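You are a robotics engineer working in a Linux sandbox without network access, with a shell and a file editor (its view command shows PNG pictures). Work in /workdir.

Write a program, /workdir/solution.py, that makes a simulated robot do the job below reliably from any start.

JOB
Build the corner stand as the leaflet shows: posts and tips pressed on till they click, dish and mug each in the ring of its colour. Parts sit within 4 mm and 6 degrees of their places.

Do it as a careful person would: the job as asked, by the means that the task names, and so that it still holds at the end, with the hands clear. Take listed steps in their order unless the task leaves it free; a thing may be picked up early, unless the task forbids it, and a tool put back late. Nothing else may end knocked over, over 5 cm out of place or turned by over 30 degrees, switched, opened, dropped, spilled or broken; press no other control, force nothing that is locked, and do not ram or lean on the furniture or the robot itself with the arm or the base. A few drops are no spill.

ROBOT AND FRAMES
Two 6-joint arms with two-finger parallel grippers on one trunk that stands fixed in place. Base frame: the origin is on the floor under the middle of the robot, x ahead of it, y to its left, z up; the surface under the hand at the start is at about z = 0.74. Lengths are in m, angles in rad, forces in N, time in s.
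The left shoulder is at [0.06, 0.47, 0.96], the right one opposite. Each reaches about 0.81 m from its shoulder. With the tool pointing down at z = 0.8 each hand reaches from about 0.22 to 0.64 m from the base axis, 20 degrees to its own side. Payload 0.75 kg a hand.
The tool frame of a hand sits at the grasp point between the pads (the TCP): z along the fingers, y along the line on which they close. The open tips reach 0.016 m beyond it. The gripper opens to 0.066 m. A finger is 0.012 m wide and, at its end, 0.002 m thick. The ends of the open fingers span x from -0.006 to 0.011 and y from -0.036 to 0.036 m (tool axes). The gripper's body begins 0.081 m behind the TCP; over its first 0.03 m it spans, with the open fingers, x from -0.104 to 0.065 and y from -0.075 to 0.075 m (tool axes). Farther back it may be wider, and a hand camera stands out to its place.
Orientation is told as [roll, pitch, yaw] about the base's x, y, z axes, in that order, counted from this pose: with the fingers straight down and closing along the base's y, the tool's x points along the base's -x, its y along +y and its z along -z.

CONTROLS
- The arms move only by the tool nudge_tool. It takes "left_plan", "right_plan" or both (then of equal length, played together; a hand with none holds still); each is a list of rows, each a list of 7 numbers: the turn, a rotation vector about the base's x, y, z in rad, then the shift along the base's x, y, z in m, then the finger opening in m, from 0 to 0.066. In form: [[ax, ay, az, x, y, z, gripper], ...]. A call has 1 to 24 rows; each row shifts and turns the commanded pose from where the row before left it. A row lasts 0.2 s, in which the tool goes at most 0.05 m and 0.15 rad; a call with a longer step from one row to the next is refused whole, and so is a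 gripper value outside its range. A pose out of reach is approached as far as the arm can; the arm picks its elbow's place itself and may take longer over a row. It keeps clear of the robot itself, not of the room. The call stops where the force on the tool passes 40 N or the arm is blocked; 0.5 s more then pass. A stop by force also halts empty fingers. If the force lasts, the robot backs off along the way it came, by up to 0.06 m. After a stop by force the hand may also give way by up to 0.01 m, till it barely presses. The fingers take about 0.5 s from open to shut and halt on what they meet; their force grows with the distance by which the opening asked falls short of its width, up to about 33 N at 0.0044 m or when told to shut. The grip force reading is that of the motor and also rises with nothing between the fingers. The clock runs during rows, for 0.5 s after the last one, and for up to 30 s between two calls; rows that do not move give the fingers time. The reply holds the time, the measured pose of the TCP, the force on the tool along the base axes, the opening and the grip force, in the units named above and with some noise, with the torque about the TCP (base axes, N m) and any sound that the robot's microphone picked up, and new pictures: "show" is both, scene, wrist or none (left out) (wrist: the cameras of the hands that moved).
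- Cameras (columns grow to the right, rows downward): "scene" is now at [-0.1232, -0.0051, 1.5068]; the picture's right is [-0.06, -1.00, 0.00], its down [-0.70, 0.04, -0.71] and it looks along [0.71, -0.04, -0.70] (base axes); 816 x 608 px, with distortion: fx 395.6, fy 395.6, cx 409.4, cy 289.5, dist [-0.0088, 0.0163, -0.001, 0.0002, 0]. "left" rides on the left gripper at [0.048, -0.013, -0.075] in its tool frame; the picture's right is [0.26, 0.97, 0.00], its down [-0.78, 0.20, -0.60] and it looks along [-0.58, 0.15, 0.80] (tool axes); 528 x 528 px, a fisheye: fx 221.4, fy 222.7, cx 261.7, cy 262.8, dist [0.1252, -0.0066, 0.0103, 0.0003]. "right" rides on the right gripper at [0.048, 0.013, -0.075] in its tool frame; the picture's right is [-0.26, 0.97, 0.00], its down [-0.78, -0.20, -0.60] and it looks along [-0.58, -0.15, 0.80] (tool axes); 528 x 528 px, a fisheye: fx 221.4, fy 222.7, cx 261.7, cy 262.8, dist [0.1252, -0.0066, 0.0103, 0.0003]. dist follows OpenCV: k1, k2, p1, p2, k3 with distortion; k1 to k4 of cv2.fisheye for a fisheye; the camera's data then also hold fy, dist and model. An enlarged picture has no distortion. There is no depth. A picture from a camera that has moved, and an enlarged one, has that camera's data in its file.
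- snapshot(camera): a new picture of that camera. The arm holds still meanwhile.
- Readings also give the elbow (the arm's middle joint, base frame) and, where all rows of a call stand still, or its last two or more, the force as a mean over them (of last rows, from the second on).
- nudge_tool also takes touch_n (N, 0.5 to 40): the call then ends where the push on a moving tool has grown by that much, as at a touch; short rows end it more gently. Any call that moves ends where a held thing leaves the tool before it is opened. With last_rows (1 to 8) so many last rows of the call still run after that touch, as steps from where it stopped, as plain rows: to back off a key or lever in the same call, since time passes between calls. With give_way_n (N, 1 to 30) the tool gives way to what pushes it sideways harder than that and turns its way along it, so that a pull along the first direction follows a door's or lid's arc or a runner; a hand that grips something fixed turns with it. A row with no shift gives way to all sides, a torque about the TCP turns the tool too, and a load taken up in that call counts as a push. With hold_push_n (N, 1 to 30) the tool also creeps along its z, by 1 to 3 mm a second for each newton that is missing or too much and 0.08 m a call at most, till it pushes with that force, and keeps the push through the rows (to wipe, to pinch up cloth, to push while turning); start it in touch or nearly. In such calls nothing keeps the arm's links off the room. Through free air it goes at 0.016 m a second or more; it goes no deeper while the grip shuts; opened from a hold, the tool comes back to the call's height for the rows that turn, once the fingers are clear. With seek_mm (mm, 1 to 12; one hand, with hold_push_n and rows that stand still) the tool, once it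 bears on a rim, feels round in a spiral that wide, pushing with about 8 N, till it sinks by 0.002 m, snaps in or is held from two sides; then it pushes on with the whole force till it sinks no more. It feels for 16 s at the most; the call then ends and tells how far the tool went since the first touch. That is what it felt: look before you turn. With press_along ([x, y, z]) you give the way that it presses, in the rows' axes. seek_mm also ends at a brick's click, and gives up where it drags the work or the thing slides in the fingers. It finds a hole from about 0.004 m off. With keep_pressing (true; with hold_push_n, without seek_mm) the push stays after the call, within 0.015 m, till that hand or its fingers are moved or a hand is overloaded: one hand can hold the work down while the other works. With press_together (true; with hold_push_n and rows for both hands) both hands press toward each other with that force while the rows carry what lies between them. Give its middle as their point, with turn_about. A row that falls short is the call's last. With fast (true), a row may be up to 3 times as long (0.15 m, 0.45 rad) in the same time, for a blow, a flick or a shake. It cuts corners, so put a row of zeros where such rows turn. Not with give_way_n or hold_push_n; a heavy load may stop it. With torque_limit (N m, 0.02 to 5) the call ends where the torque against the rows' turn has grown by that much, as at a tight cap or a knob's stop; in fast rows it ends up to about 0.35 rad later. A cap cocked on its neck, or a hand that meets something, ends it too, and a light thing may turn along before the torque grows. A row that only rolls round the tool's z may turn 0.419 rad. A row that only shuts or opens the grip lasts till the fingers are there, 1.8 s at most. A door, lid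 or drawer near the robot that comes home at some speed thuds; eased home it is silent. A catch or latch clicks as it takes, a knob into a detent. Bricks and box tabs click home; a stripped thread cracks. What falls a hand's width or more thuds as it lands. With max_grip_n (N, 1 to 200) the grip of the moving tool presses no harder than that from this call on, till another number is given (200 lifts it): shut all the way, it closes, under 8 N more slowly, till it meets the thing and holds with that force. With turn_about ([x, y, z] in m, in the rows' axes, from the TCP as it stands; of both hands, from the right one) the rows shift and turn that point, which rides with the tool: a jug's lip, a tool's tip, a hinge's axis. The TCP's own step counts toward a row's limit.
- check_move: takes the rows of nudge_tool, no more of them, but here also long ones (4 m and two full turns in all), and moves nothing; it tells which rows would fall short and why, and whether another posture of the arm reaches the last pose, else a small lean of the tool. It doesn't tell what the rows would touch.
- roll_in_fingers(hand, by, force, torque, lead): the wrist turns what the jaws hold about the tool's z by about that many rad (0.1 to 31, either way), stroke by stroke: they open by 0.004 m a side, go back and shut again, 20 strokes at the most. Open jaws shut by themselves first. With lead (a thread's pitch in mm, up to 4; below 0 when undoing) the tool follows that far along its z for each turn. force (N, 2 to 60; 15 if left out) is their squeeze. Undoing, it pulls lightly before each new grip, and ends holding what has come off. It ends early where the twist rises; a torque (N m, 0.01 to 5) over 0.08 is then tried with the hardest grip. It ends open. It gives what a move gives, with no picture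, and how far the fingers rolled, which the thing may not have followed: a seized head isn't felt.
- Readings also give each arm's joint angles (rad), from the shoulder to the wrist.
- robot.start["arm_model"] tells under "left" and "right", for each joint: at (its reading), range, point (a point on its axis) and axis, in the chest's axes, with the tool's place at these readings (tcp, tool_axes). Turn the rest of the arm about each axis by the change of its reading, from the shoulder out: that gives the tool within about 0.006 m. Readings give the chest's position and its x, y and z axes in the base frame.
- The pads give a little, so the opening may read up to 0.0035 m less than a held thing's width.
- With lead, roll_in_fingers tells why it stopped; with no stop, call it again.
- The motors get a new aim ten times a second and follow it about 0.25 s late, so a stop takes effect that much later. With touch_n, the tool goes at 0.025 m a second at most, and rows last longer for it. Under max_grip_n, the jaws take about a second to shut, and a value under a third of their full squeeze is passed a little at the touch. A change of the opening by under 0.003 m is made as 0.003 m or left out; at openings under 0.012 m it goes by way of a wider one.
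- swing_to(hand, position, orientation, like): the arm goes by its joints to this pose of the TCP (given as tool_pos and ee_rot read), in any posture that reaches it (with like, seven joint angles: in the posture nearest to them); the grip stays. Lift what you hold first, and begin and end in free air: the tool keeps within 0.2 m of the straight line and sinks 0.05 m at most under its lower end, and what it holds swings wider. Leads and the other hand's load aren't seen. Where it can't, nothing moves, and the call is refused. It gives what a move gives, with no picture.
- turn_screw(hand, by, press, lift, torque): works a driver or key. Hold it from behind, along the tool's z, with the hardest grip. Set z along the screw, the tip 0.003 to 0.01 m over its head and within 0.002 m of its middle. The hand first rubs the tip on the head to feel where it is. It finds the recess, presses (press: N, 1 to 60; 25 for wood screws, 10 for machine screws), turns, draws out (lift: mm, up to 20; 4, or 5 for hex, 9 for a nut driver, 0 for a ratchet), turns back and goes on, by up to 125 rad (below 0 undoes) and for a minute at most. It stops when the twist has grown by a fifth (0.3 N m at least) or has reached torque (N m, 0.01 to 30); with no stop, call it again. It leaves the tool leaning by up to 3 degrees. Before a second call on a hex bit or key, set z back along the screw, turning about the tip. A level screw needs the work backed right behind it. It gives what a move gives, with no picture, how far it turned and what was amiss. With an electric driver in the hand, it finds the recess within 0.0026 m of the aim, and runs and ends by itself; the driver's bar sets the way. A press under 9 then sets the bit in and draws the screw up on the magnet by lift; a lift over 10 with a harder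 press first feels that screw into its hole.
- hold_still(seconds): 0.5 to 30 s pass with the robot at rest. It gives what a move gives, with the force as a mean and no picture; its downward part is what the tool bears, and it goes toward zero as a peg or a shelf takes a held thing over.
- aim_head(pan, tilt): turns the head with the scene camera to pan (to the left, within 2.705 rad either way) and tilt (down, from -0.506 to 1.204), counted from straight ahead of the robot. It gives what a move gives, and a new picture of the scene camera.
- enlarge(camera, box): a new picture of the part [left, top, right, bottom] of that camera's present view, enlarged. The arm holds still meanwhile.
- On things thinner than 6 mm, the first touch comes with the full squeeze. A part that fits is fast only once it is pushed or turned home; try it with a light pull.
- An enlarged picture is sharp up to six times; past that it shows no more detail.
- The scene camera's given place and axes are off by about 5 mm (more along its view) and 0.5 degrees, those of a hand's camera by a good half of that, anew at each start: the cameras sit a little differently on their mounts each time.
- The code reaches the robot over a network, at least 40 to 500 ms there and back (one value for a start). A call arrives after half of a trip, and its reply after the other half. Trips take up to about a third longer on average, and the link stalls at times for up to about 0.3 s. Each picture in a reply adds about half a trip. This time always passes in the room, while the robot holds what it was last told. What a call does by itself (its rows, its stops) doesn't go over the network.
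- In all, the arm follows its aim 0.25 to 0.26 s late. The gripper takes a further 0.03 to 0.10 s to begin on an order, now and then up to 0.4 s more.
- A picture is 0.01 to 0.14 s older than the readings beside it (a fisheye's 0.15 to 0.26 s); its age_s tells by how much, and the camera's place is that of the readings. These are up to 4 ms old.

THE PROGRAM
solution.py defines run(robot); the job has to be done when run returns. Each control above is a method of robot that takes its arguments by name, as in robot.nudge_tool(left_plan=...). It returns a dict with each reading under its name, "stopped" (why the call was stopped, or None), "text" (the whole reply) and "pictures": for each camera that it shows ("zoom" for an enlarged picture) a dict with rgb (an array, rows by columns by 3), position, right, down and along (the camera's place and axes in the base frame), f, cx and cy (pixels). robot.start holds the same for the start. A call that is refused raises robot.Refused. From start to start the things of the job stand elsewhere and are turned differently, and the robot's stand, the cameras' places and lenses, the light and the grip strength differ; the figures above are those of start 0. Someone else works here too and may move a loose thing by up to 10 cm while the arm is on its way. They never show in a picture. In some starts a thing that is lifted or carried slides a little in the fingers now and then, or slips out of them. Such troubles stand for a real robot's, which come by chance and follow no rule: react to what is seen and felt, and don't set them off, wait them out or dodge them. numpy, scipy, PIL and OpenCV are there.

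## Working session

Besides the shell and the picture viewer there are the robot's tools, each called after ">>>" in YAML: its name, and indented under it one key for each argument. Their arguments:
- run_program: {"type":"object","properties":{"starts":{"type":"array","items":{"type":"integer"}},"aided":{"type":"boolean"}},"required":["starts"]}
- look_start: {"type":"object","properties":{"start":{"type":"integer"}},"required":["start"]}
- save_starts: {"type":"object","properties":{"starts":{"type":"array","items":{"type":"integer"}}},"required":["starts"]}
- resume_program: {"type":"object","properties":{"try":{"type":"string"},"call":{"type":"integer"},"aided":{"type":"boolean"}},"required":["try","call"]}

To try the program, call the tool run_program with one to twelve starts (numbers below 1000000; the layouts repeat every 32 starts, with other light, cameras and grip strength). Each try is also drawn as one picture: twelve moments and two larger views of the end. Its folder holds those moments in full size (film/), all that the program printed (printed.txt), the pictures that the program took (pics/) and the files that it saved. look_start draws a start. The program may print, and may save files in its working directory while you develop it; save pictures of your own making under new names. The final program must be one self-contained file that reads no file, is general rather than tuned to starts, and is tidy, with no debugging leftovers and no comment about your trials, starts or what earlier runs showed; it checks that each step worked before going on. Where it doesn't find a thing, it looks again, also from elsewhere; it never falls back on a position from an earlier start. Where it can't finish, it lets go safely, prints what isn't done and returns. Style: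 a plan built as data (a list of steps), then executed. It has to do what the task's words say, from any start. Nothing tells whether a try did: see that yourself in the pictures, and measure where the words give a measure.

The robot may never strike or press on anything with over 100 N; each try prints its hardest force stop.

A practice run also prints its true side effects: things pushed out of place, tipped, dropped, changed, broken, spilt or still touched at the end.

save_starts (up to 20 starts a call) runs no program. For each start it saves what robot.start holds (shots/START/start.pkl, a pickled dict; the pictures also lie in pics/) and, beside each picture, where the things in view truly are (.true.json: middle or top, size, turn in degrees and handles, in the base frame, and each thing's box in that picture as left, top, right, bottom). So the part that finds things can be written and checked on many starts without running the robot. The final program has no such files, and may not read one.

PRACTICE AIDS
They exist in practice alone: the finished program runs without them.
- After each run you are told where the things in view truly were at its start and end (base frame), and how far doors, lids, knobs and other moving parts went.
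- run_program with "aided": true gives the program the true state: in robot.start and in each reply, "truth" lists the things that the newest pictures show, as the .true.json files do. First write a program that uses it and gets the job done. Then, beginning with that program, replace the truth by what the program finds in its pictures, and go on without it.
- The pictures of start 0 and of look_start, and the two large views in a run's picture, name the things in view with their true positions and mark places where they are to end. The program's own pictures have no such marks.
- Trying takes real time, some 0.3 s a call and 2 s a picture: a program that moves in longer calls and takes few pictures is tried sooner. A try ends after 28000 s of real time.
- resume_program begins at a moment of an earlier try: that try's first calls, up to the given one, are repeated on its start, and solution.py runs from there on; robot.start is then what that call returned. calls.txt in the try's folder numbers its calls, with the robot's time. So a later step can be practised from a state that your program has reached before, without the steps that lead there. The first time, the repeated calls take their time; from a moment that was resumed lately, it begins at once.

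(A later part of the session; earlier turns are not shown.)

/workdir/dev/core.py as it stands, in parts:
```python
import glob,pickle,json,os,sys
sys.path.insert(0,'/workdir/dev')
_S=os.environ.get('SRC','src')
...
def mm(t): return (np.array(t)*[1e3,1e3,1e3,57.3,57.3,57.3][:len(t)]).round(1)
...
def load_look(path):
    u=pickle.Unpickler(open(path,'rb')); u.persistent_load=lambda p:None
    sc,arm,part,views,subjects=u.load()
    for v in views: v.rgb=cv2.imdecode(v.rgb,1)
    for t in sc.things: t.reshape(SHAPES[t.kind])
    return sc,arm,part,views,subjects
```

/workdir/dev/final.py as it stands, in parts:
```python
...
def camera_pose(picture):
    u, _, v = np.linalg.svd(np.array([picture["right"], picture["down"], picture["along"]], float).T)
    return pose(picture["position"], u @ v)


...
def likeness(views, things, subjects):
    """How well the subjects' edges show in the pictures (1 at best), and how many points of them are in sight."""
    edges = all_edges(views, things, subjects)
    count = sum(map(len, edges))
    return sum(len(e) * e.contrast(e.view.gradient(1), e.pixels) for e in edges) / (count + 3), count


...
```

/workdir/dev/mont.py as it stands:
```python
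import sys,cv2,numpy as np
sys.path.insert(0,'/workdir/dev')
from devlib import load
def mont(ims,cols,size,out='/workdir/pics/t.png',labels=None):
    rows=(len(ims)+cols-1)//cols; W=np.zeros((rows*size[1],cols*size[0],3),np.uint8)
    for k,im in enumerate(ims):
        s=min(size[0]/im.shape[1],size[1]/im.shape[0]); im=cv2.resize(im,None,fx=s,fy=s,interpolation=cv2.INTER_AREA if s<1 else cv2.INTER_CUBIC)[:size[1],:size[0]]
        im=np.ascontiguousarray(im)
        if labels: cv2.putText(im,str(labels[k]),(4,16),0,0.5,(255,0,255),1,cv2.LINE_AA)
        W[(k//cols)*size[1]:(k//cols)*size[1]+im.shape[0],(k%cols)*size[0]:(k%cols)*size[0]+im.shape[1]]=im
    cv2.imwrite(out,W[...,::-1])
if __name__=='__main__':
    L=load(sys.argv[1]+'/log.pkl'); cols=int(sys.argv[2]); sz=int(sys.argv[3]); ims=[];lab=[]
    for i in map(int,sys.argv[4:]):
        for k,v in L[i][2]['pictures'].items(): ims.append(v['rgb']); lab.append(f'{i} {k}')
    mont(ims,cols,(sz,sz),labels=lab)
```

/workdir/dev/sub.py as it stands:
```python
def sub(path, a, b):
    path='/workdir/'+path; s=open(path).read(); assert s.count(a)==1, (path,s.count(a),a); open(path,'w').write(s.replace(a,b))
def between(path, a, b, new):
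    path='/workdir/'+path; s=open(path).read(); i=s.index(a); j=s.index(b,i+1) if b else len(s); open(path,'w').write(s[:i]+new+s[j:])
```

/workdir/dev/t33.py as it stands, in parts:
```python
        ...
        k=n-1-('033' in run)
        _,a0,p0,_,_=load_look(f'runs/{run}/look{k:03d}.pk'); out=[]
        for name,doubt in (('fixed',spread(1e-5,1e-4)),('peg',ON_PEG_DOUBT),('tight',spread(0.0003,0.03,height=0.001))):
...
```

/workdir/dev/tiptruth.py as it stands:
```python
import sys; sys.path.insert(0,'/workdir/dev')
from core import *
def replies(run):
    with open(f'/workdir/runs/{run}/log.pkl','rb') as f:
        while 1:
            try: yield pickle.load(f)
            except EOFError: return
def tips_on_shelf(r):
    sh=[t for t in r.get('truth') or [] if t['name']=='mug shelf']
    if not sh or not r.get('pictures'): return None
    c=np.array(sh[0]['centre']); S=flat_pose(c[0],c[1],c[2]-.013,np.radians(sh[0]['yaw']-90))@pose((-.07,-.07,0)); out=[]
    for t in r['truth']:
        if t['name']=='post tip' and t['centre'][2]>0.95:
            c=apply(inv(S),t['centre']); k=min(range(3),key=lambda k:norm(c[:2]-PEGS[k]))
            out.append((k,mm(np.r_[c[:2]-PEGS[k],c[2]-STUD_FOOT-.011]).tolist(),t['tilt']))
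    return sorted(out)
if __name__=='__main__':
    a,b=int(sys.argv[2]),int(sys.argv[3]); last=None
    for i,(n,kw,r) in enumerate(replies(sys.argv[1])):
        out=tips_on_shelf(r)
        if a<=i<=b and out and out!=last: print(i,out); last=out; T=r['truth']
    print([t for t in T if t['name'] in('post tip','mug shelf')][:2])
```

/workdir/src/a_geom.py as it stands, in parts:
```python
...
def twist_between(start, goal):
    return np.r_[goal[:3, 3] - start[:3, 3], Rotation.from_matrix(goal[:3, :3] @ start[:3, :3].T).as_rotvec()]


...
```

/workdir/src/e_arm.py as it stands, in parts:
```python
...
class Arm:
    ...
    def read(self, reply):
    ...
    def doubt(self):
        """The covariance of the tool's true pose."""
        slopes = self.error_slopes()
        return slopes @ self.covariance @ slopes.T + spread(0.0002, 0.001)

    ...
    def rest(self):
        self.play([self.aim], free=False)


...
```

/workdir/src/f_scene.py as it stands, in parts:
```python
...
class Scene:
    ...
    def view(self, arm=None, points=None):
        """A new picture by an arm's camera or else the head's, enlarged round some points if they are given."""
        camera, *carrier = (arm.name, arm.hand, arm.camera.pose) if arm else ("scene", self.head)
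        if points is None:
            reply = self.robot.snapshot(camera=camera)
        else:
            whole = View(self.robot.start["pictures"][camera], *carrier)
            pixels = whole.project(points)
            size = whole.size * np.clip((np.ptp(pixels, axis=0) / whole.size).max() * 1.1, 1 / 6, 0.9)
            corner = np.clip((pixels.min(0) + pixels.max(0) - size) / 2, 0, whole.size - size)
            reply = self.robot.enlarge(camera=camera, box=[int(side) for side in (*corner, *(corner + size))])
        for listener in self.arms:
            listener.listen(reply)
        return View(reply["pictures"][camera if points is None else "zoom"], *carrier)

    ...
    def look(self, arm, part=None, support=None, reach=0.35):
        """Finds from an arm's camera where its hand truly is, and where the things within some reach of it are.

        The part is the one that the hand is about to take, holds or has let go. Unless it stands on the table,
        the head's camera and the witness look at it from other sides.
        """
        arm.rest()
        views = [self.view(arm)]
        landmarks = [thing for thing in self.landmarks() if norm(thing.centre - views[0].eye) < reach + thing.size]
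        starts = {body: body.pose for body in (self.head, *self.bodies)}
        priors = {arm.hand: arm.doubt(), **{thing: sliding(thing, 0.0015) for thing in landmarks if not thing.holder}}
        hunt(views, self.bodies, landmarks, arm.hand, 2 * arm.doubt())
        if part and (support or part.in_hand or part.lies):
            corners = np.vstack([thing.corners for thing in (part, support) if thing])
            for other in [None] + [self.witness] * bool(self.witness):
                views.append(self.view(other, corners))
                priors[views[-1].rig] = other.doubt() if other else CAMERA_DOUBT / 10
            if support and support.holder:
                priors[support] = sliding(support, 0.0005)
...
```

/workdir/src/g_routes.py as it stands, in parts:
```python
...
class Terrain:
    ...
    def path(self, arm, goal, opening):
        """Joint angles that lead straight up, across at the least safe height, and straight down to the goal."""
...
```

View /workdir/pics/t.png

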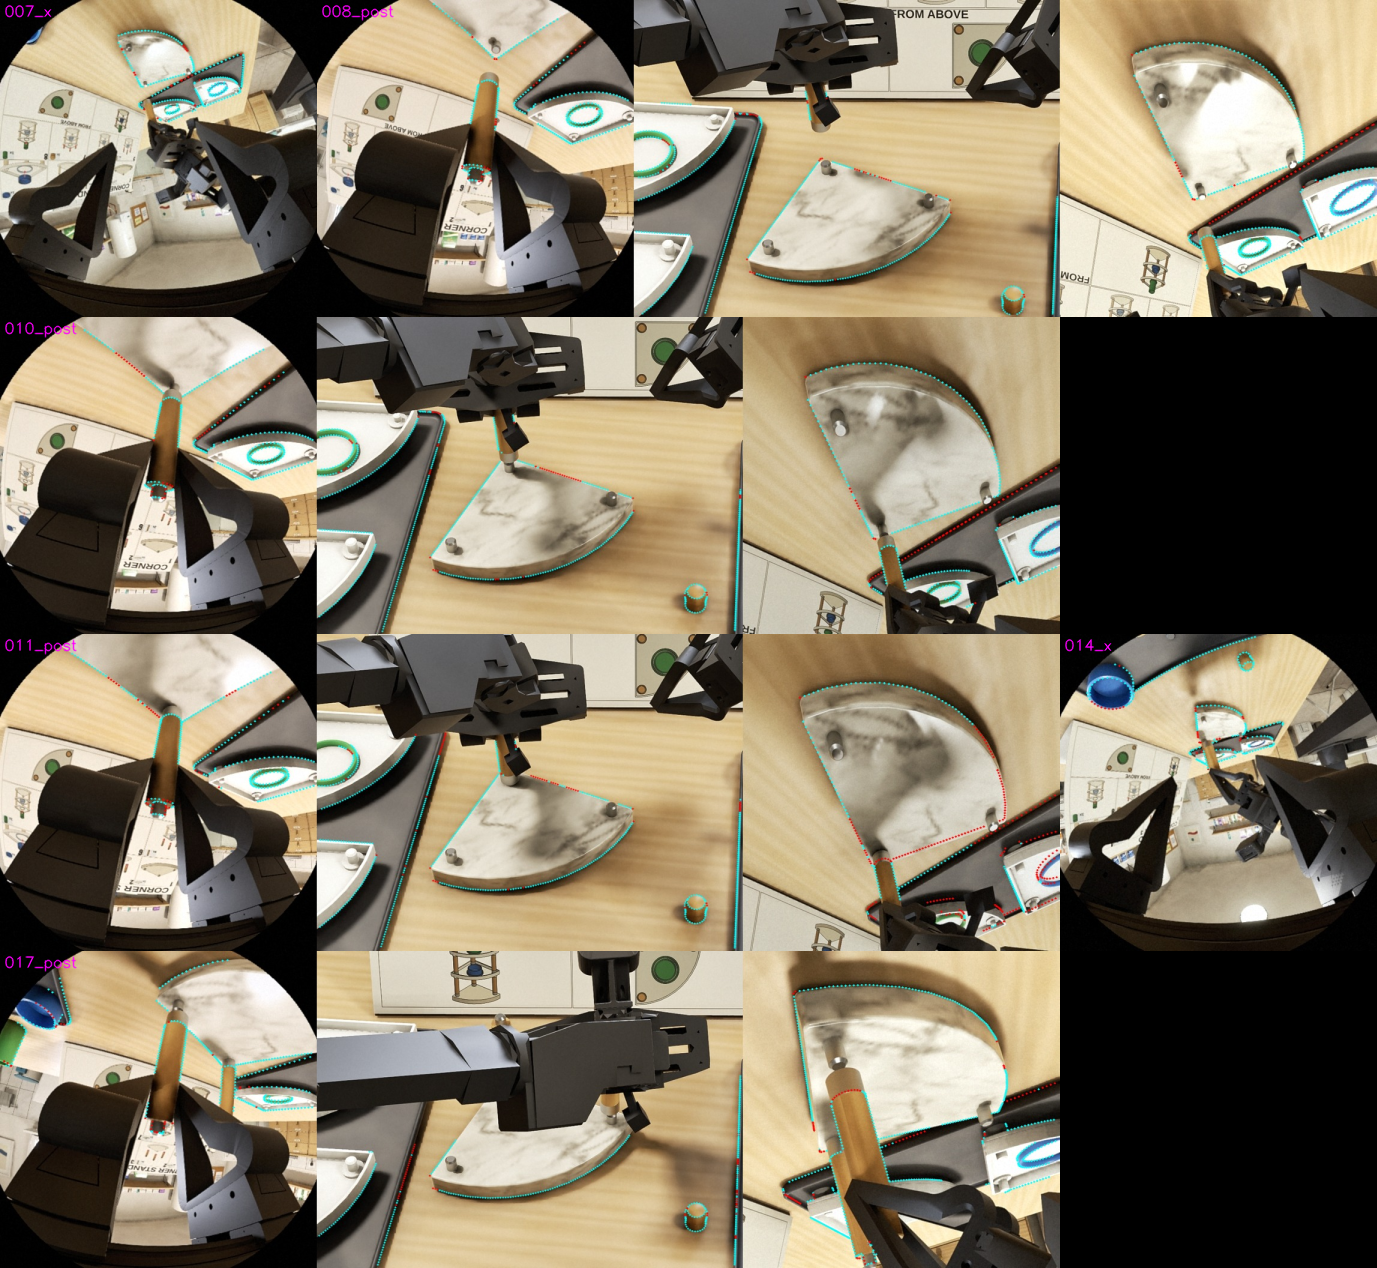

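```bash
cd /workdir && cat > dev/t38.py <<'EOF'
import sys; sys.path.insert(0,'/workdir/dev')
from core import *
from tiptruth import replies
run=sys.argv[1]; last=None
for i,(n,kw,r) in enumerate(replies(run)):
    if n in('enlarge','snapshot') and kw['camera']!='scene' and (n=='enlarge'):
        p=list(r['pictures'].values())[0]; P=camera_pose(p)
        print(i,kw,'f%.0f'%p['f'],mm(twist_between(last,P)) if last is not None else '',r.get('time')); last=P
last=None
for k in range(5,30):
    try: sc,arm,part,views,subj=load_look(f'runs/{run}/look{k:03d}.pk')
    except FileNotFoundError: break
    if part is None: last=arm.pose; print(k,'lock',np.sqrt(np.diag(arm.doubt())).round(4))
    if len(views)==3: print(k,mm(twist_between(last,views[2].rig.pose)),mm(np.sqrt(np.diag(sc.witness.doubt()))),[round(float(likeness([v],sc.bodies,subj)[0]),2) for v in views],[round(float(likeness([v],sc.bodies,[part])[0]),2) for v in views])
EOF
python3 dev/t38.py 037_start20;python3 dev/t38.py 037_start17 | grep -v camera
```

```text
61 {'camera': 'right', 'box': [158, 41, 358, 241]} f422  None
66 {'camera': 'right', 'box': [168, 42, 348, 221]} f466 [-0.2 -0.2 -1.2 -0.1  0.1 -0. ] None
71 {'camera': 'right', 'box': [172, 42, 344, 214]} f482 [ 0.4 -0.4 -1.2 -0.2 -0.   0. ] None
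82 {'camera': 'right', 'box': [178, 43, 338, 203]} f514 [ 0.1 -0.2 -1.7 -0.1  0.1 -0. ] None
108 {'camera': 'right', 'box': [190, 111, 343, 264]} f668 [  34.6 -105.6  -75.8    5.4   -0.4   14.1] None
113 {'camera': 'right', 'box': [202, 112, 329, 239]} f799 [-0.4 -0.5 -1.1 -0.1  0.1 -0. ] None
118 {'camera': 'right', 'box': [206, 113, 326, 232]} f849 [-0.4  0.1 -1.  -0.   0.1 -0. ] None
127 {'camera': 'right', 'box': [213, 113, 318, 218]} f954 [-0.2 -0.5 -0.8 -0.1  0.1 -0.1] None
7 lock [0.0029 0.0033 0.003  0.0112 0.0126 0.0135]
8 [ 0.6  0.1 -1.9 -0.1  0.   0. ] [1.7 1.7 1.8 0.3 0.3 0.3] [0.81, 0.92, 0.84] [0.75, 0.62, 0.81]
9 [-0.1  0.  -1.9 -0.4  0.1 -0.1] [1.7 1.7 1.8 0.3 0.3 0.3] [0.82, 0.91, 0.78] [0.8, 0.83, 0.68]
10 [ 0.  -0.1 -3.1 -0.5  0.  -0.1] [1.7 1.7 1.8 0.3 0.3 0.3] [0.8, 0.89, 0.77] [0.81, 0.83, 0.74]
11 [-0.8 -4.  -2.3 -0.1 -0.  -0.1] [1.7 1.7 1.8 0.3 0.3 0.3] [0.78, 0.88, 0.28] [0.8, 0.86, 0.63]
14 lock [0.0026 0.0027 0.0026 0.0143 0.0106 0.0117]
15 [-0.3  0.6 -0.2 -0.3  0.1 -0.2] [1.3 1.1 1.1 0.2 0.2 0.2] [0.76, 0.86, 0.82] [0.74, 0.0, 0.78]
16 [ 0.   0.7 -1.5 -0.4  0.3 -0.2] [1.3 1.1 1.1 0.2 0.2 0.2] [0.71, 0.89, 0.77] [0.73, 0.0, 0.68]
17 [-0.1 -0.1 -1.7 -0.5  0.4 -0.2] [1.3 1.1 1.1 0.2 0.2 0.2] [0.7, 0.89, 0.78] [0.72, 0.0, 0.65]
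18 [-0.2  0.1  0.  -0.8  0.3 -0.2] [1.3 1.1 1.1 0.2 0.2 0.2] [0.73, 0.91, 0.42] [0.78, 0.0, 0.68]
11 lock [0.0034 0.0045 0.0036 0.0161 0.0153 0.0182]
12 [-0.3 -0.3 -0.8 -0.3  0.1 -0.1] [1.7 1.6 1.6 0.3 0.2 0.3] [0.86, 0.97, 0.89] [0.7, 0.48, 0.87]
13 [-0.4 -0.6 -1.5 -0.4  0.2 -0.2] [1.7 1.6 1.6 0.3 0.2 0.3] [0.86, 0.97, 0.87] [0.74, 0.65, 0.53]
14 [-0.3 -0.8 -2.3 -0.5  0.2 -0.2] [1.7 1.6 1.6 0.3 0.2 0.3] [0.86, 0.98, 0.86] [0.76, 0.78, 0.5]
15 [-0.3 -1.1 -3.5 -0.5  0.2 -0.3] [1.7 1.6 1.6 0.3 0.2 0.3] [0.85, 0.97, 0.87] [0.79, 0.68, 0.68]
18 lock [0.0018 0.0018 0.0015 0.0092 0.0091 0.0087]
19 [-0.8  0.3 -1.   0.1  0.1  0.1] [1.2 1.1 0.7 0.2 0.2 0.2] [0.88, 0.69, 0.81] [0.71, 0.82, 0.69]
20 [-1.2  0.7 -1.9  0.1  0.1  0.1] [1.2 1.1 0.7 0.2 0.2 0.2] [0.87, 0.73, 0.81] [0.7, 0.81, 0.59]
21 [-1.4  0.9 -2.6  0.1  0.2  0.2] [1.2 1.1 0.7 0.2 0.2 0.2] [0.88, 0.73, 0.81] [0.72, 0.77, 0.62]
22 [-1.3  0.9 -2.9  0.3  0.2  0.2] [1.2 1.1 0.8 0.2 0.2 0.2] [0.88, 0.74, 0.79] [0.74, 0.84, 0.76]
25 lock [0.002  0.0016 0.0016 0.0085 0.0085 0.0083]
26 [ 0.2 -0.3 -0.1  0.1  0.4 -0. ] [1.1 1.  0.9 0.2 0.2 0.2] [0.87, 0.94, 0.74] [0.82, 0.19, 0.81]
27 [-0.1 -0.5 -0.9  0.2  0.4 -0. ] [1.1 1.  0.9 0.2 0.2 0.2] [0.83, 0.87, 0.78] [0.84, 0.13, 0.75]
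28 [-0.4 -0.3 -1.4  0.1  0.3 -0. ] [1.1 1.  0.9 0.2 0.2 0.2] [0.83, 0.88, 0.78] [0.85, 0.37, 0.76]
29 [-0.3 -0.6 -1.6  0.2  0.3  0. ] [1.1 1.  0.9 0.2 0.2 0.2] [0.82, 0.89, 0.78] [0.88, 0.54, 0.79]
```

```bash
cd /workdir && python3 - <<'EOF'
import sys; sys.path.insert(0,'dev')
from sub import *
sub('src/f_scene.py','''        arm.rest()
        views = [self.view(arm)]
''','''        arm.rest()
        if self.witness not in (None, arm):
            self.witness.read(arm.reply)  # an arm at rest keeps sinking
        views = [self.view(arm)]
''')
EOF
echo '{"dump":1}' > dev/cfg.json
```

```text
(no output)
```

>>> run_program:
  starts: [20,17,2,13,9,22,7,12]
  aided: true

```text
start 20: the program ran to its end; ended at 1397 s after 849 calls; force stops 0; side effects: none; picture: runs/038_start20/film.png
truly, at the start (base frame, m): marble stand base middle [0.504, 0.155, 0.756], turned -109.0 degrees; soap shelf middle [0.406, 0.367, 0.759], turned -90.0 degrees; mug shelf middle [0.576, 0.367, 0.758], turned -90.0 degrees; round soap dish middle [0.614, -0.064, 0.757], turned -4.0 degrees; tooth mug middle [0.707, -0.168, 0.777], turned -72.0 degrees; bamboo post middle [0.519, -0.073, 0.792], turned -90.0 degrees; bamboo post middle [0.519, -0.128, 0.792], turned -90.0 degrees; bamboo post middle [0.518, -0.183, 0.792], turned -90.0 degrees; bamboo post middle [0.454, -0.073, 0.792], turned -90.0 degrees; bamboo post middle [0.454, -0.128, 0.792], turned -90.0 degrees; bamboo post middle [0.453, -0.183, 0.792], turned -90.0 degrees; post tip middle [0.443, 0.002, 0.751], turned 86.0 degrees; post tip middle [0.355, -0.045, 0.756], turned 168.0 degrees; post tip middle [0.363, -0.168, 0.756], turned 153.0 degrees; black post tray middle [0.484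, -0.128, 0.747], turned -90.0 degrees; black shelf tray middle [0.491, 0.367, 0.745], turned -90.0 degrees
truly, at the end (base frame, m): marble stand base middle [0.504, 0.155, 0.756], turned -110.0 degrees; soap shelf middle [0.504, 0.156, 0.86], turned -110.0 degrees; mug shelf middle [0.504, 0.157, 0.96], turned -110.0 degrees; round soap dish middle [0.511, 0.159, 0.871], turned 82.0 degrees; tooth mug middle [0.513, 0.159, 0.999], turned 50.0 degrees; bamboo post middle [0.539, 0.087, 0.807], turned -36.0 degrees; bamboo post middle [0.473, 0.226, 0.909], turned -38.0 degrees; bamboo post middle [0.473, 0.226, 0.807], turned 40.0 degrees; bamboo post middle [0.539, 0.087, 0.909], turned 23.0 degrees; post tip middle [0.538, 0.088, 0.976], turned 83.0 degrees; post tip middle [0.575, 0.19, 0.975], turned 151.0 degrees; post tip middle [0.473, 0.227, 0.975], turned -168.0 degrees; black shelf tray middle [0.491, 0.367, 0.745], turned -90.0 degrees
Trouble: the right camera does not show the things near it where expected
The stand is built.

start 17: the program ran to its end; ended at 1686 s after 865 calls; force stops 0; side effects: none; picture: runs/038_start17/film.png
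truly, at the start (base frame, m): marble stand base middle [0.487, 0.084, 0.756], turned -112.0 degrees; soap shelf middle [0.398, 0.297, 0.759], turned -85.0 degrees; mug shelf middle [0.567, 0.313, 0.758], turned -85.0 degrees; round soap dish middle [0.603, -0.119, 0.757], turned -88.0 degrees; tooth mug middle [0.605, -0.205, 0.782], turned -88.0 degrees; bamboo post middle [0.519, -0.11, 0.792], turned -88.0 degrees; bamboo post middle [0.521, -0.165, 0.792], turned -88.0 degrees; bamboo post middle [0.523, -0.22, 0.792], turned -88.0 degrees; bamboo post middle [0.454, -0.111, 0.792], turned -88.0 degrees; bamboo post middle [0.456, -0.166, 0.792], turned -88.0 degrees; bamboo post middle [0.458, -0.221, 0.792], turned -88.0 degrees; post tip middle [0.38, -0.035, 0.751], turned 93.0 degrees; post tip middle [0.332, -0.197, 0.756], turned -94.0 degrees; post tip middle [0.492, -0.041, 0.751], turned -40.0 degrees; black post tray middle [0.486, -0.166, 0.747], turned -88.0 degrees; black shelf tray middle [0.482, 0.305, 0.745], turned -85.0 degrees
truly, at the end (base frame, m): marble stand base middle [0.487, 0.084, 0.756], turned -111.0 degrees; soap shelf middle [0.486, 0.085, 0.86], turned -111.0 degrees; mug shelf middle [0.485, 0.085, 0.96], turned -111.0 degrees; round soap dish middle [0.493, 0.089, 0.871], turned -95.0 degrees; tooth mug middle [0.492, 0.089, 0.999], turned -5.0 degrees; bamboo post middle [0.52, 0.015, 0.807], turned -21.0 degrees; bamboo post middle [0.457, 0.156, 0.909], turned 7.0 degrees; bamboo post middle [0.458, 0.156, 0.807], turned -138.0 degrees; bamboo post middle [0.559, 0.116, 0.807], turned -22.0 degrees; bamboo post middle [0.519, 0.015, 0.909], turned 177.0 degrees; post tip middle [0.456, 0.157, 0.975], turned 69.0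 degrees; post tip middle [0.518, 0.016, 0.975], turned 138.0 degrees; black shelf tray middle [0.482, 0.305, 0.745], turned -85.0 degrees
The stand is built.

start 2: the program ran to its end; ended at 1298 s after 799 calls; force stops 0; side effects: none; picture: runs/038_start2/film.png
truly, at the start (base frame, m): marble stand base middle [0.45, -0.008, 0.756], turned -94.0 degrees; soap shelf middle [0.341, 0.199, 0.759], turned -89.0 degrees; mug shelf middle [0.511, 0.202, 0.758], turned -89.0 degrees; round soap dish middle [0.545, -0.271, 0.757], turned -134.0 degrees; tooth mug middle [0.66, -0.342, 0.777], turned -160.0 degrees; bamboo post middle [0.462, -0.224, 0.792], turned -93.0 degrees; bamboo post middle [0.46, -0.279, 0.792], turned -93.0 degrees; bamboo post middle [0.457, -0.334, 0.792], turned -93.0 degrees; bamboo post middle [0.398, -0.221, 0.792], turned -93.0 degrees; bamboo post middle [0.395, -0.276, 0.792], turned -93.0 degrees; bamboo post middle [0.393, -0.331, 0.792], turned -93.0 degrees; post tip middle [0.395, -0.154, 0.749], turned -8.0 degrees; post tip middle [0.569, -0.139, 0.751], turned -107.0 degrees; post tip middle [0.288, -0.327, 0.756], turned 43.0 degrees; black post tray middle [0.425, -0.277, 0.747], turned -93.0 degrees; black shelf tray middle [0.426, 0.201, 0.745], turned -89.0 degrees
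truly, at the end (base frame, m): marble stand base middle [0.449, -0.008, 0.756], turned -95.0 degrees; soap shelf middle [0.45, -0.009, 0.86], turned -95.0 degrees; mug shelf middle [0.45, -0.01, 0.96], turned -95.0 degrees; round soap dish middle [0.456, -0.003, 0.871], turned -65.0 degrees; tooth mug middle [0.457, -0.003, 0.999], turned -144.0 degrees; bamboo post middle [0.501, -0.066, 0.807], turned -147.0 degrees; bamboo post middle [0.401, 0.052, 0.807], turned -11.0 degrees; bamboo post middle [0.501, -0.066, 0.909], turned -151.0 degrees; bamboo post middle [0.402, 0.052, 0.909], turned 67.0 degrees; post tip middle [0.402, 0.051, 0.975], turned -66.0 degrees; post tip middle [0.51, 0.042, 0.975], turned -143.0 degrees; post tip middle [0.501, -0.067, 0.975], turned -173.0 degrees; black post tray middle [0.425, -0.277, 0.747], turned -93.0 degrees
The stand is built.

start 13: the program ran to its end; ended at 1685 s after 958 calls; force stops 0; side effects: none; picture: runs/038_start13/film.png
truly, at the start (base frame, m): marble stand base middle [0.456, 0.044, 0.756], turned -116.0 degrees; soap shelf middle [0.365, 0.254, 0.759], turned -87.0 degrees; mug shelf middle [0.535, 0.262, 0.758], turned -87.0 degrees; round soap dish middle [0.563, -0.167, 0.757], turned -90.0 degrees; tooth mug middle [0.563, -0.253, 0.782], turned -90.0 degrees; bamboo post middle [0.48, -0.155, 0.792], turned -90.0 degrees; bamboo post middle [0.48, -0.21, 0.792], turned -90.0 degrees; bamboo post middle [0.48, -0.265, 0.792], turned -90.0 degrees; bamboo post middle [0.415, -0.155, 0.792], turned -90.0 degrees; bamboo post middle [0.415, -0.21, 0.792], turned -90.0 degrees; bamboo post middle [0.415, -0.265, 0.792], turned -90.0 degrees; post tip middle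 [0.377, -0.164, 0.756], turned 169.0 degrees; post tip middle [0.31, -0.278, 0.756], turned 78.0 degrees; post tip middle [0.42, -0.093, 0.751], turned -139.0 degrees; black shelf tray middle [0.45, 0.258, 0.745], turned -87.0 degrees; black post tray middle [0.445, -0.21, 0.747], turned -90.0 degrees
truly, at the end (base frame, m): marble stand base middle [0.456, 0.044, 0.756], turned -116.0 degrees; soap shelf middle [0.456, 0.045, 0.86], turned -116.0 degrees; mug shelf middle [0.455, 0.044, 0.96], turned -116.0 degrees; round soap dish middle [0.464, 0.049, 0.871], turned -147.0 degrees; tooth mug middle [0.463, 0.047, 0.999], turned -161.0 degrees; bamboo post middle [0.483, -0.028, 0.807], turned -38.0 degrees; bamboo post middle [0.433, 0.118, 0.807], turned 164.0 degrees; bamboo post middle [0.483, -0.028, 0.909], turned 19.0 degrees; bamboo post middle [0.433, 0.118, 0.909], turned 50.0 degrees; post tip middle [0.483, -0.028, 0.975], turned -143.0 degrees; post tip middle [0.432, 0.118, 0.975], turned -133.0 degrees; black shelf tray middle [0.45, 0.258, 0.745], turned -87.0 degrees
Trouble: the right camera does not show the mug where expected
Trouble: the tip did not click
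Trouble: the tip did not click
Trouble: the right camera does not show the tip where expected
The stand is built.

start 9: the program ran to its end; ended at 1266 s after 767 calls; force stops 0; side effects: none; picture: runs/038_start9/film.png
truly, at the start (base frame, m): marble stand base middle [0.44, 0.098, 0.756], turned -98.0 degrees; soap shelf middle [0.368, 0.302, 0.759], turned -87.0 degrees; mug shelf middle [0.538, 0.31, 0.758], turned -87.0 degrees; round soap dish middle [0.583, -0.146, 0.757], turned 178.0 degrees; tooth mug middle [0.675, -0.214, 0.777], turned -96.0 degrees; bamboo post middle [0.48, -0.105, 0.792], turned -90.0 degrees; bamboo post middle [0.48, -0.16, 0.792], turned -90.0 degrees; bamboo post middle [0.48, -0.215, 0.792], turned -90.0 degrees; bamboo post middle [0.415, -0.105, 0.792], turned -90.0 degrees; bamboo post middle [0.415, -0.16, 0.792], turned -90.0 degrees; bamboo post middle [0.415, -0.215, 0.792], turned -90.0 degrees; post tip middle [0.489, -0.035, 0.751], turned -24.0 degrees; post tip middle [0.289, -0.077, 0.756], turned 2.0 degrees; post tip middle [0.294, -0.214, 0.756], turned -123.0 degrees; black post tray middle [0.445, -0.16, 0.747], turned -90.0 degrees; black shelf tray middle [0.453, 0.306, 0.745], turned -87.0 degrees
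truly, at the end (base frame, m): marble stand base middle [0.44, 0.098, 0.756], turned -97.0 degrees; soap shelf middle [0.441, 0.098, 0.86], turned -97.0 degrees; mug shelf middle [0.441, 0.098, 0.96], turned -97.0 degrees; round soap dish middle [0.447, 0.104, 0.871], turned 144.0 degrees; tooth mug middle [0.448, 0.105, 0.999], turned -104.0 degrees; bamboo post middle [0.489, 0.039, 0.807], turned -6.0 degrees; bamboo post middle [0.395, 0.16, 0.909], turned -144.0 degrees; bamboo post middle [0.395, 0.161, 0.807], turned -157.0 degrees; bamboo post middle [0.49, 0.039, 0.909], turned 174.0 degrees; post tip middle [0.49, 0.039, 0.975], turned -106.0 degrees; post tip middle [0.504, 0.147, 0.975], turned 24.0 degrees; post tip middle [0.395, 0.16, 0.975], turned -6.0 degrees; black shelf tray middle [0.453, 0.306, 0.745], turned -87.0 degrees
Trouble: the right camera does not show the dish where expected
The stand is built.

start 22: the program ran to its end; ended at 1576 s after 738 calls; force stops 0; side effects: none; picture: runs/038_start22/film.png
truly, at the start (base frame, m): marble stand base middle [0.435, 0.088, 0.756], turned -85.0 degrees; soap shelf middle [0.354, 0.311, 0.759], turned -88.0 degrees; mug shelf middle [0.524, 0.318, 0.758], turned -88.0 degrees; round soap dish middle [0.563, -0.117, 0.757], turned -90.0 degrees; tooth mug middle [0.67, -0.224, 0.777], turned 65.0 degrees; bamboo post middle [0.48, -0.105, 0.792], turned -90.0 degrees; bamboo post middle [0.48, -0.16, 0.792], turned -90.0 degrees; bamboo post middle [0.48, -0.215, 0.792], turned -90.0 degrees; bamboo post middle [0.415, -0.105, 0.792], turned -90.0 degrees; bamboo post middle [0.415, -0.16, 0.792], turned -90.0 degrees; bamboo post middle [0.415, -0.215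, 0.792], turned -90.0 degrees; post tip middle [0.354, -0.038, 0.751], turned -166.0 degrees; post tip middle [0.288, -0.176, 0.756], turned -7.0 degrees; post tip middle [0.374, -0.204, 0.756], turned 129.0 degrees; black post tray middle [0.445, -0.16, 0.747], turned -90.0 degrees; black shelf tray middle [0.439, 0.315, 0.745], turned -88.0 degrees
truly, at the end (base frame, m): marble stand base middle [0.435, 0.088, 0.756], turned -85.0 degrees; soap shelf middle [0.435, 0.088, 0.86], turned -85.0 degrees; mug shelf middle [0.435, 0.087, 0.96], turned -85.0 degrees; round soap dish middle [0.441, 0.095, 0.871], turned -20.0 degrees; tooth mug middle [0.44, 0.096, 0.999], turned 131.0 degrees; bamboo post middle [0.496, 0.04, 0.807], turned -9.0 degrees; bamboo post middle [0.377, 0.139, 0.807], turned -11.0 degrees; bamboo post middle [0.496, 0.04, 0.909], turned -175.0 degrees; bamboo post middle [0.377, 0.138, 0.909], turned 67.0 degrees; post tip middle [0.486, 0.148, 0.975], turned -160.0 degrees; post tip middle [0.496, 0.04, 0.975], turned 13.0 degrees; post tip middle [0.377, 0.138, 0.975], turned 31.0 degrees; black shelf tray middle [0.439, 0.315, 0.745], turned -88.0 degrees
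The stand is built.

start 7: the program ran to its end; ended at 1329 s after 724 calls; force stops 0; side effects: none; picture: runs/038_start7/film.png
truly, at the start (base frame, m): marble stand base middle [0.429, 0.021, 0.756], turned -101.0 degrees; soap shelf middle [0.352, 0.262, 0.759], turned -89.0 degrees; mug shelf middle [0.522, 0.264, 0.758], turned -89.0 degrees; round soap dish middle [0.542, -0.238, 0.757], turned -76.0 degrees; tooth mug middle [0.719, -0.26, 0.777], turned -93.0 degrees; bamboo post middle [0.469, -0.167, 0.792], turned -89.0 degrees; bamboo post middle [0.47, -0.222, 0.792], turned -89.0 degrees; bamboo post middle [0.471, -0.277, 0.792], turned -89.0 degrees; bamboo post middle [0.404, -0.168, 0.792], turned -89.0 degrees; bamboo post middle [0.405, -0.223, 0.792], turned -89.0 degrees; bamboo post middle [0.406, -0.278, 0.792], turned -89.0 degrees; post tip middle [0.364, -0.18, 0.756], turned -113.0 degrees; post tip middle [0.326, -0.088, 0.751], turned -179.0 degrees; post tip middle [0.299, -0.242, 0.756], turned 147.0 degrees; black shelf tray middle [0.437, 0.263, 0.745], turned -89.0 degrees; black post tray middle [0.435, -0.223, 0.747], turned -89.0 degrees
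truly, at the end (base frame, m): marble stand base middle [0.43, 0.021, 0.756], turned -101.0 degrees; soap shelf middle [0.43, 0.021, 0.86], turned -100.0 degrees; mug shelf middle [0.43, 0.02, 0.96], turned -100.0 degrees; round soap dish middle [0.438, 0.025, 0.871], turned -12.0 degrees; tooth mug middle [0.439, 0.025, 0.999], turned -74.0 degrees; bamboo post middle [0.388, 0.086, 0.807], turned -21.0 degrees; bamboo post middle [0.475, -0.042, 0.807], turned -98.0 degrees; bamboo post middle [0.495, 0.066, 0.807], turned -162.0 degrees; bamboo post middle [0.495, 0.066, 0.909], turned 8.0 degrees; bamboo post middle [0.476, -0.041, 0.909], turned -8.0 degrees; bamboo post middle [0.387, 0.085, 0.909], turned 66.0 degrees; post tip middle [0.387, 0.084, 0.975], turned -33.0 degrees; post tip middle [0.495, 0.066, 0.975], turned -174.0 degrees; post tip middle [0.477, -0.041, 0.975], turned -57.0 degrees; black shelf tray middle [0.437, 0.263, 0.745], turned -89.0 degrees
The stand is built.

start 12: the program ran to its end; ended at 1437 s after 850 calls; force stops 0; side effects: none; picture: runs/038_start12/film.png
truly, at the start (base frame, m): marble stand base middle [0.456, 0.087, 0.756], turned -77.0 degrees; soap shelf middle [0.365, 0.309, 0.759], turned -94.0 degrees; mug shelf middle [0.535, 0.298, 0.758], turned -94.0 degrees; round soap dish middle [0.694, -0.228, 0.752], turned -152.0 degrees; tooth mug middle [0.539, -0.228, 0.782], turned -66.0 degrees; bamboo post middle [0.465, -0.119, 0.792], turned -88.0 degrees; bamboo post middle [0.468, -0.174, 0.792], turned -88.0 degrees; bamboo post middle [0.47, -0.229, 0.792], turned -88.0 degrees; bamboo post middle [0.4, -0.122, 0.792], turned -88.0 degrees; bamboo post middle [0.403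, -0.177, 0.792], turned -88.0 degrees; bamboo post middle [0.405, -0.232, 0.792], turned -88.0 degrees; post tip middle [0.311, -0.101, 0.756], turned -52.0 degrees; post tip middle [0.507, -0.164, 0.756], turned -88.0 degrees; post tip middle [0.423, -0.046, 0.751], turned 83.0 degrees; black post tray middle [0.433, -0.175, 0.747], turned -88.0 degrees; black shelf tray middle [0.45, 0.304, 0.745], turned -94.0 degrees
truly, at the end (base frame, m): marble stand base middle [0.456, 0.086, 0.756], turned -76.0 degrees; soap shelf middle [0.456, 0.086, 0.86], turned -76.0 degrees; mug shelf middle [0.456, 0.086, 0.96], turned -76.0 degrees; round soap dish middle [0.46, 0.095, 0.871], turned -132.0 degrees; tooth mug middle [0.461, 0.093, 0.999], turned 52.0 degrees; bamboo post middle [0.391, 0.128, 0.807], turned -177.0 degrees; bamboo post middle [0.523, 0.048, 0.807], turned -128.0 degrees; bamboo post middle [0.523, 0.048, 0.909], turned 33.0 degrees; bamboo post middle [0.391, 0.128, 0.909], turned 76.0 degrees; post tip middle [0.497, 0.154, 0.975], turned -23.0 degrees; post tip middle [0.391, 0.128, 0.975], turned 14.0 degrees; post tip middle [0.523, 0.048, 0.975], turned 39.0 degrees; black shelf tray middle [0.45, 0.304, 0.745], turned -94.0 degrees
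Trouble: the right camera does not show the mug where expected
The stand is built.
```

```bash
cd /workdir; ls; wc -l src/*.py
```

```text
dev
old
pics
runs
shots
solution.py
src
start0
    96 src/a_geom.py
   190 src/b_solids.py
   119 src/c_shapes.py
   313 src/d_vision.py
   247 src/e_arm.py
   353 src/f_scene.py
   251 src/g_routes.py
   481 src/h_job.py
  2050 total
```

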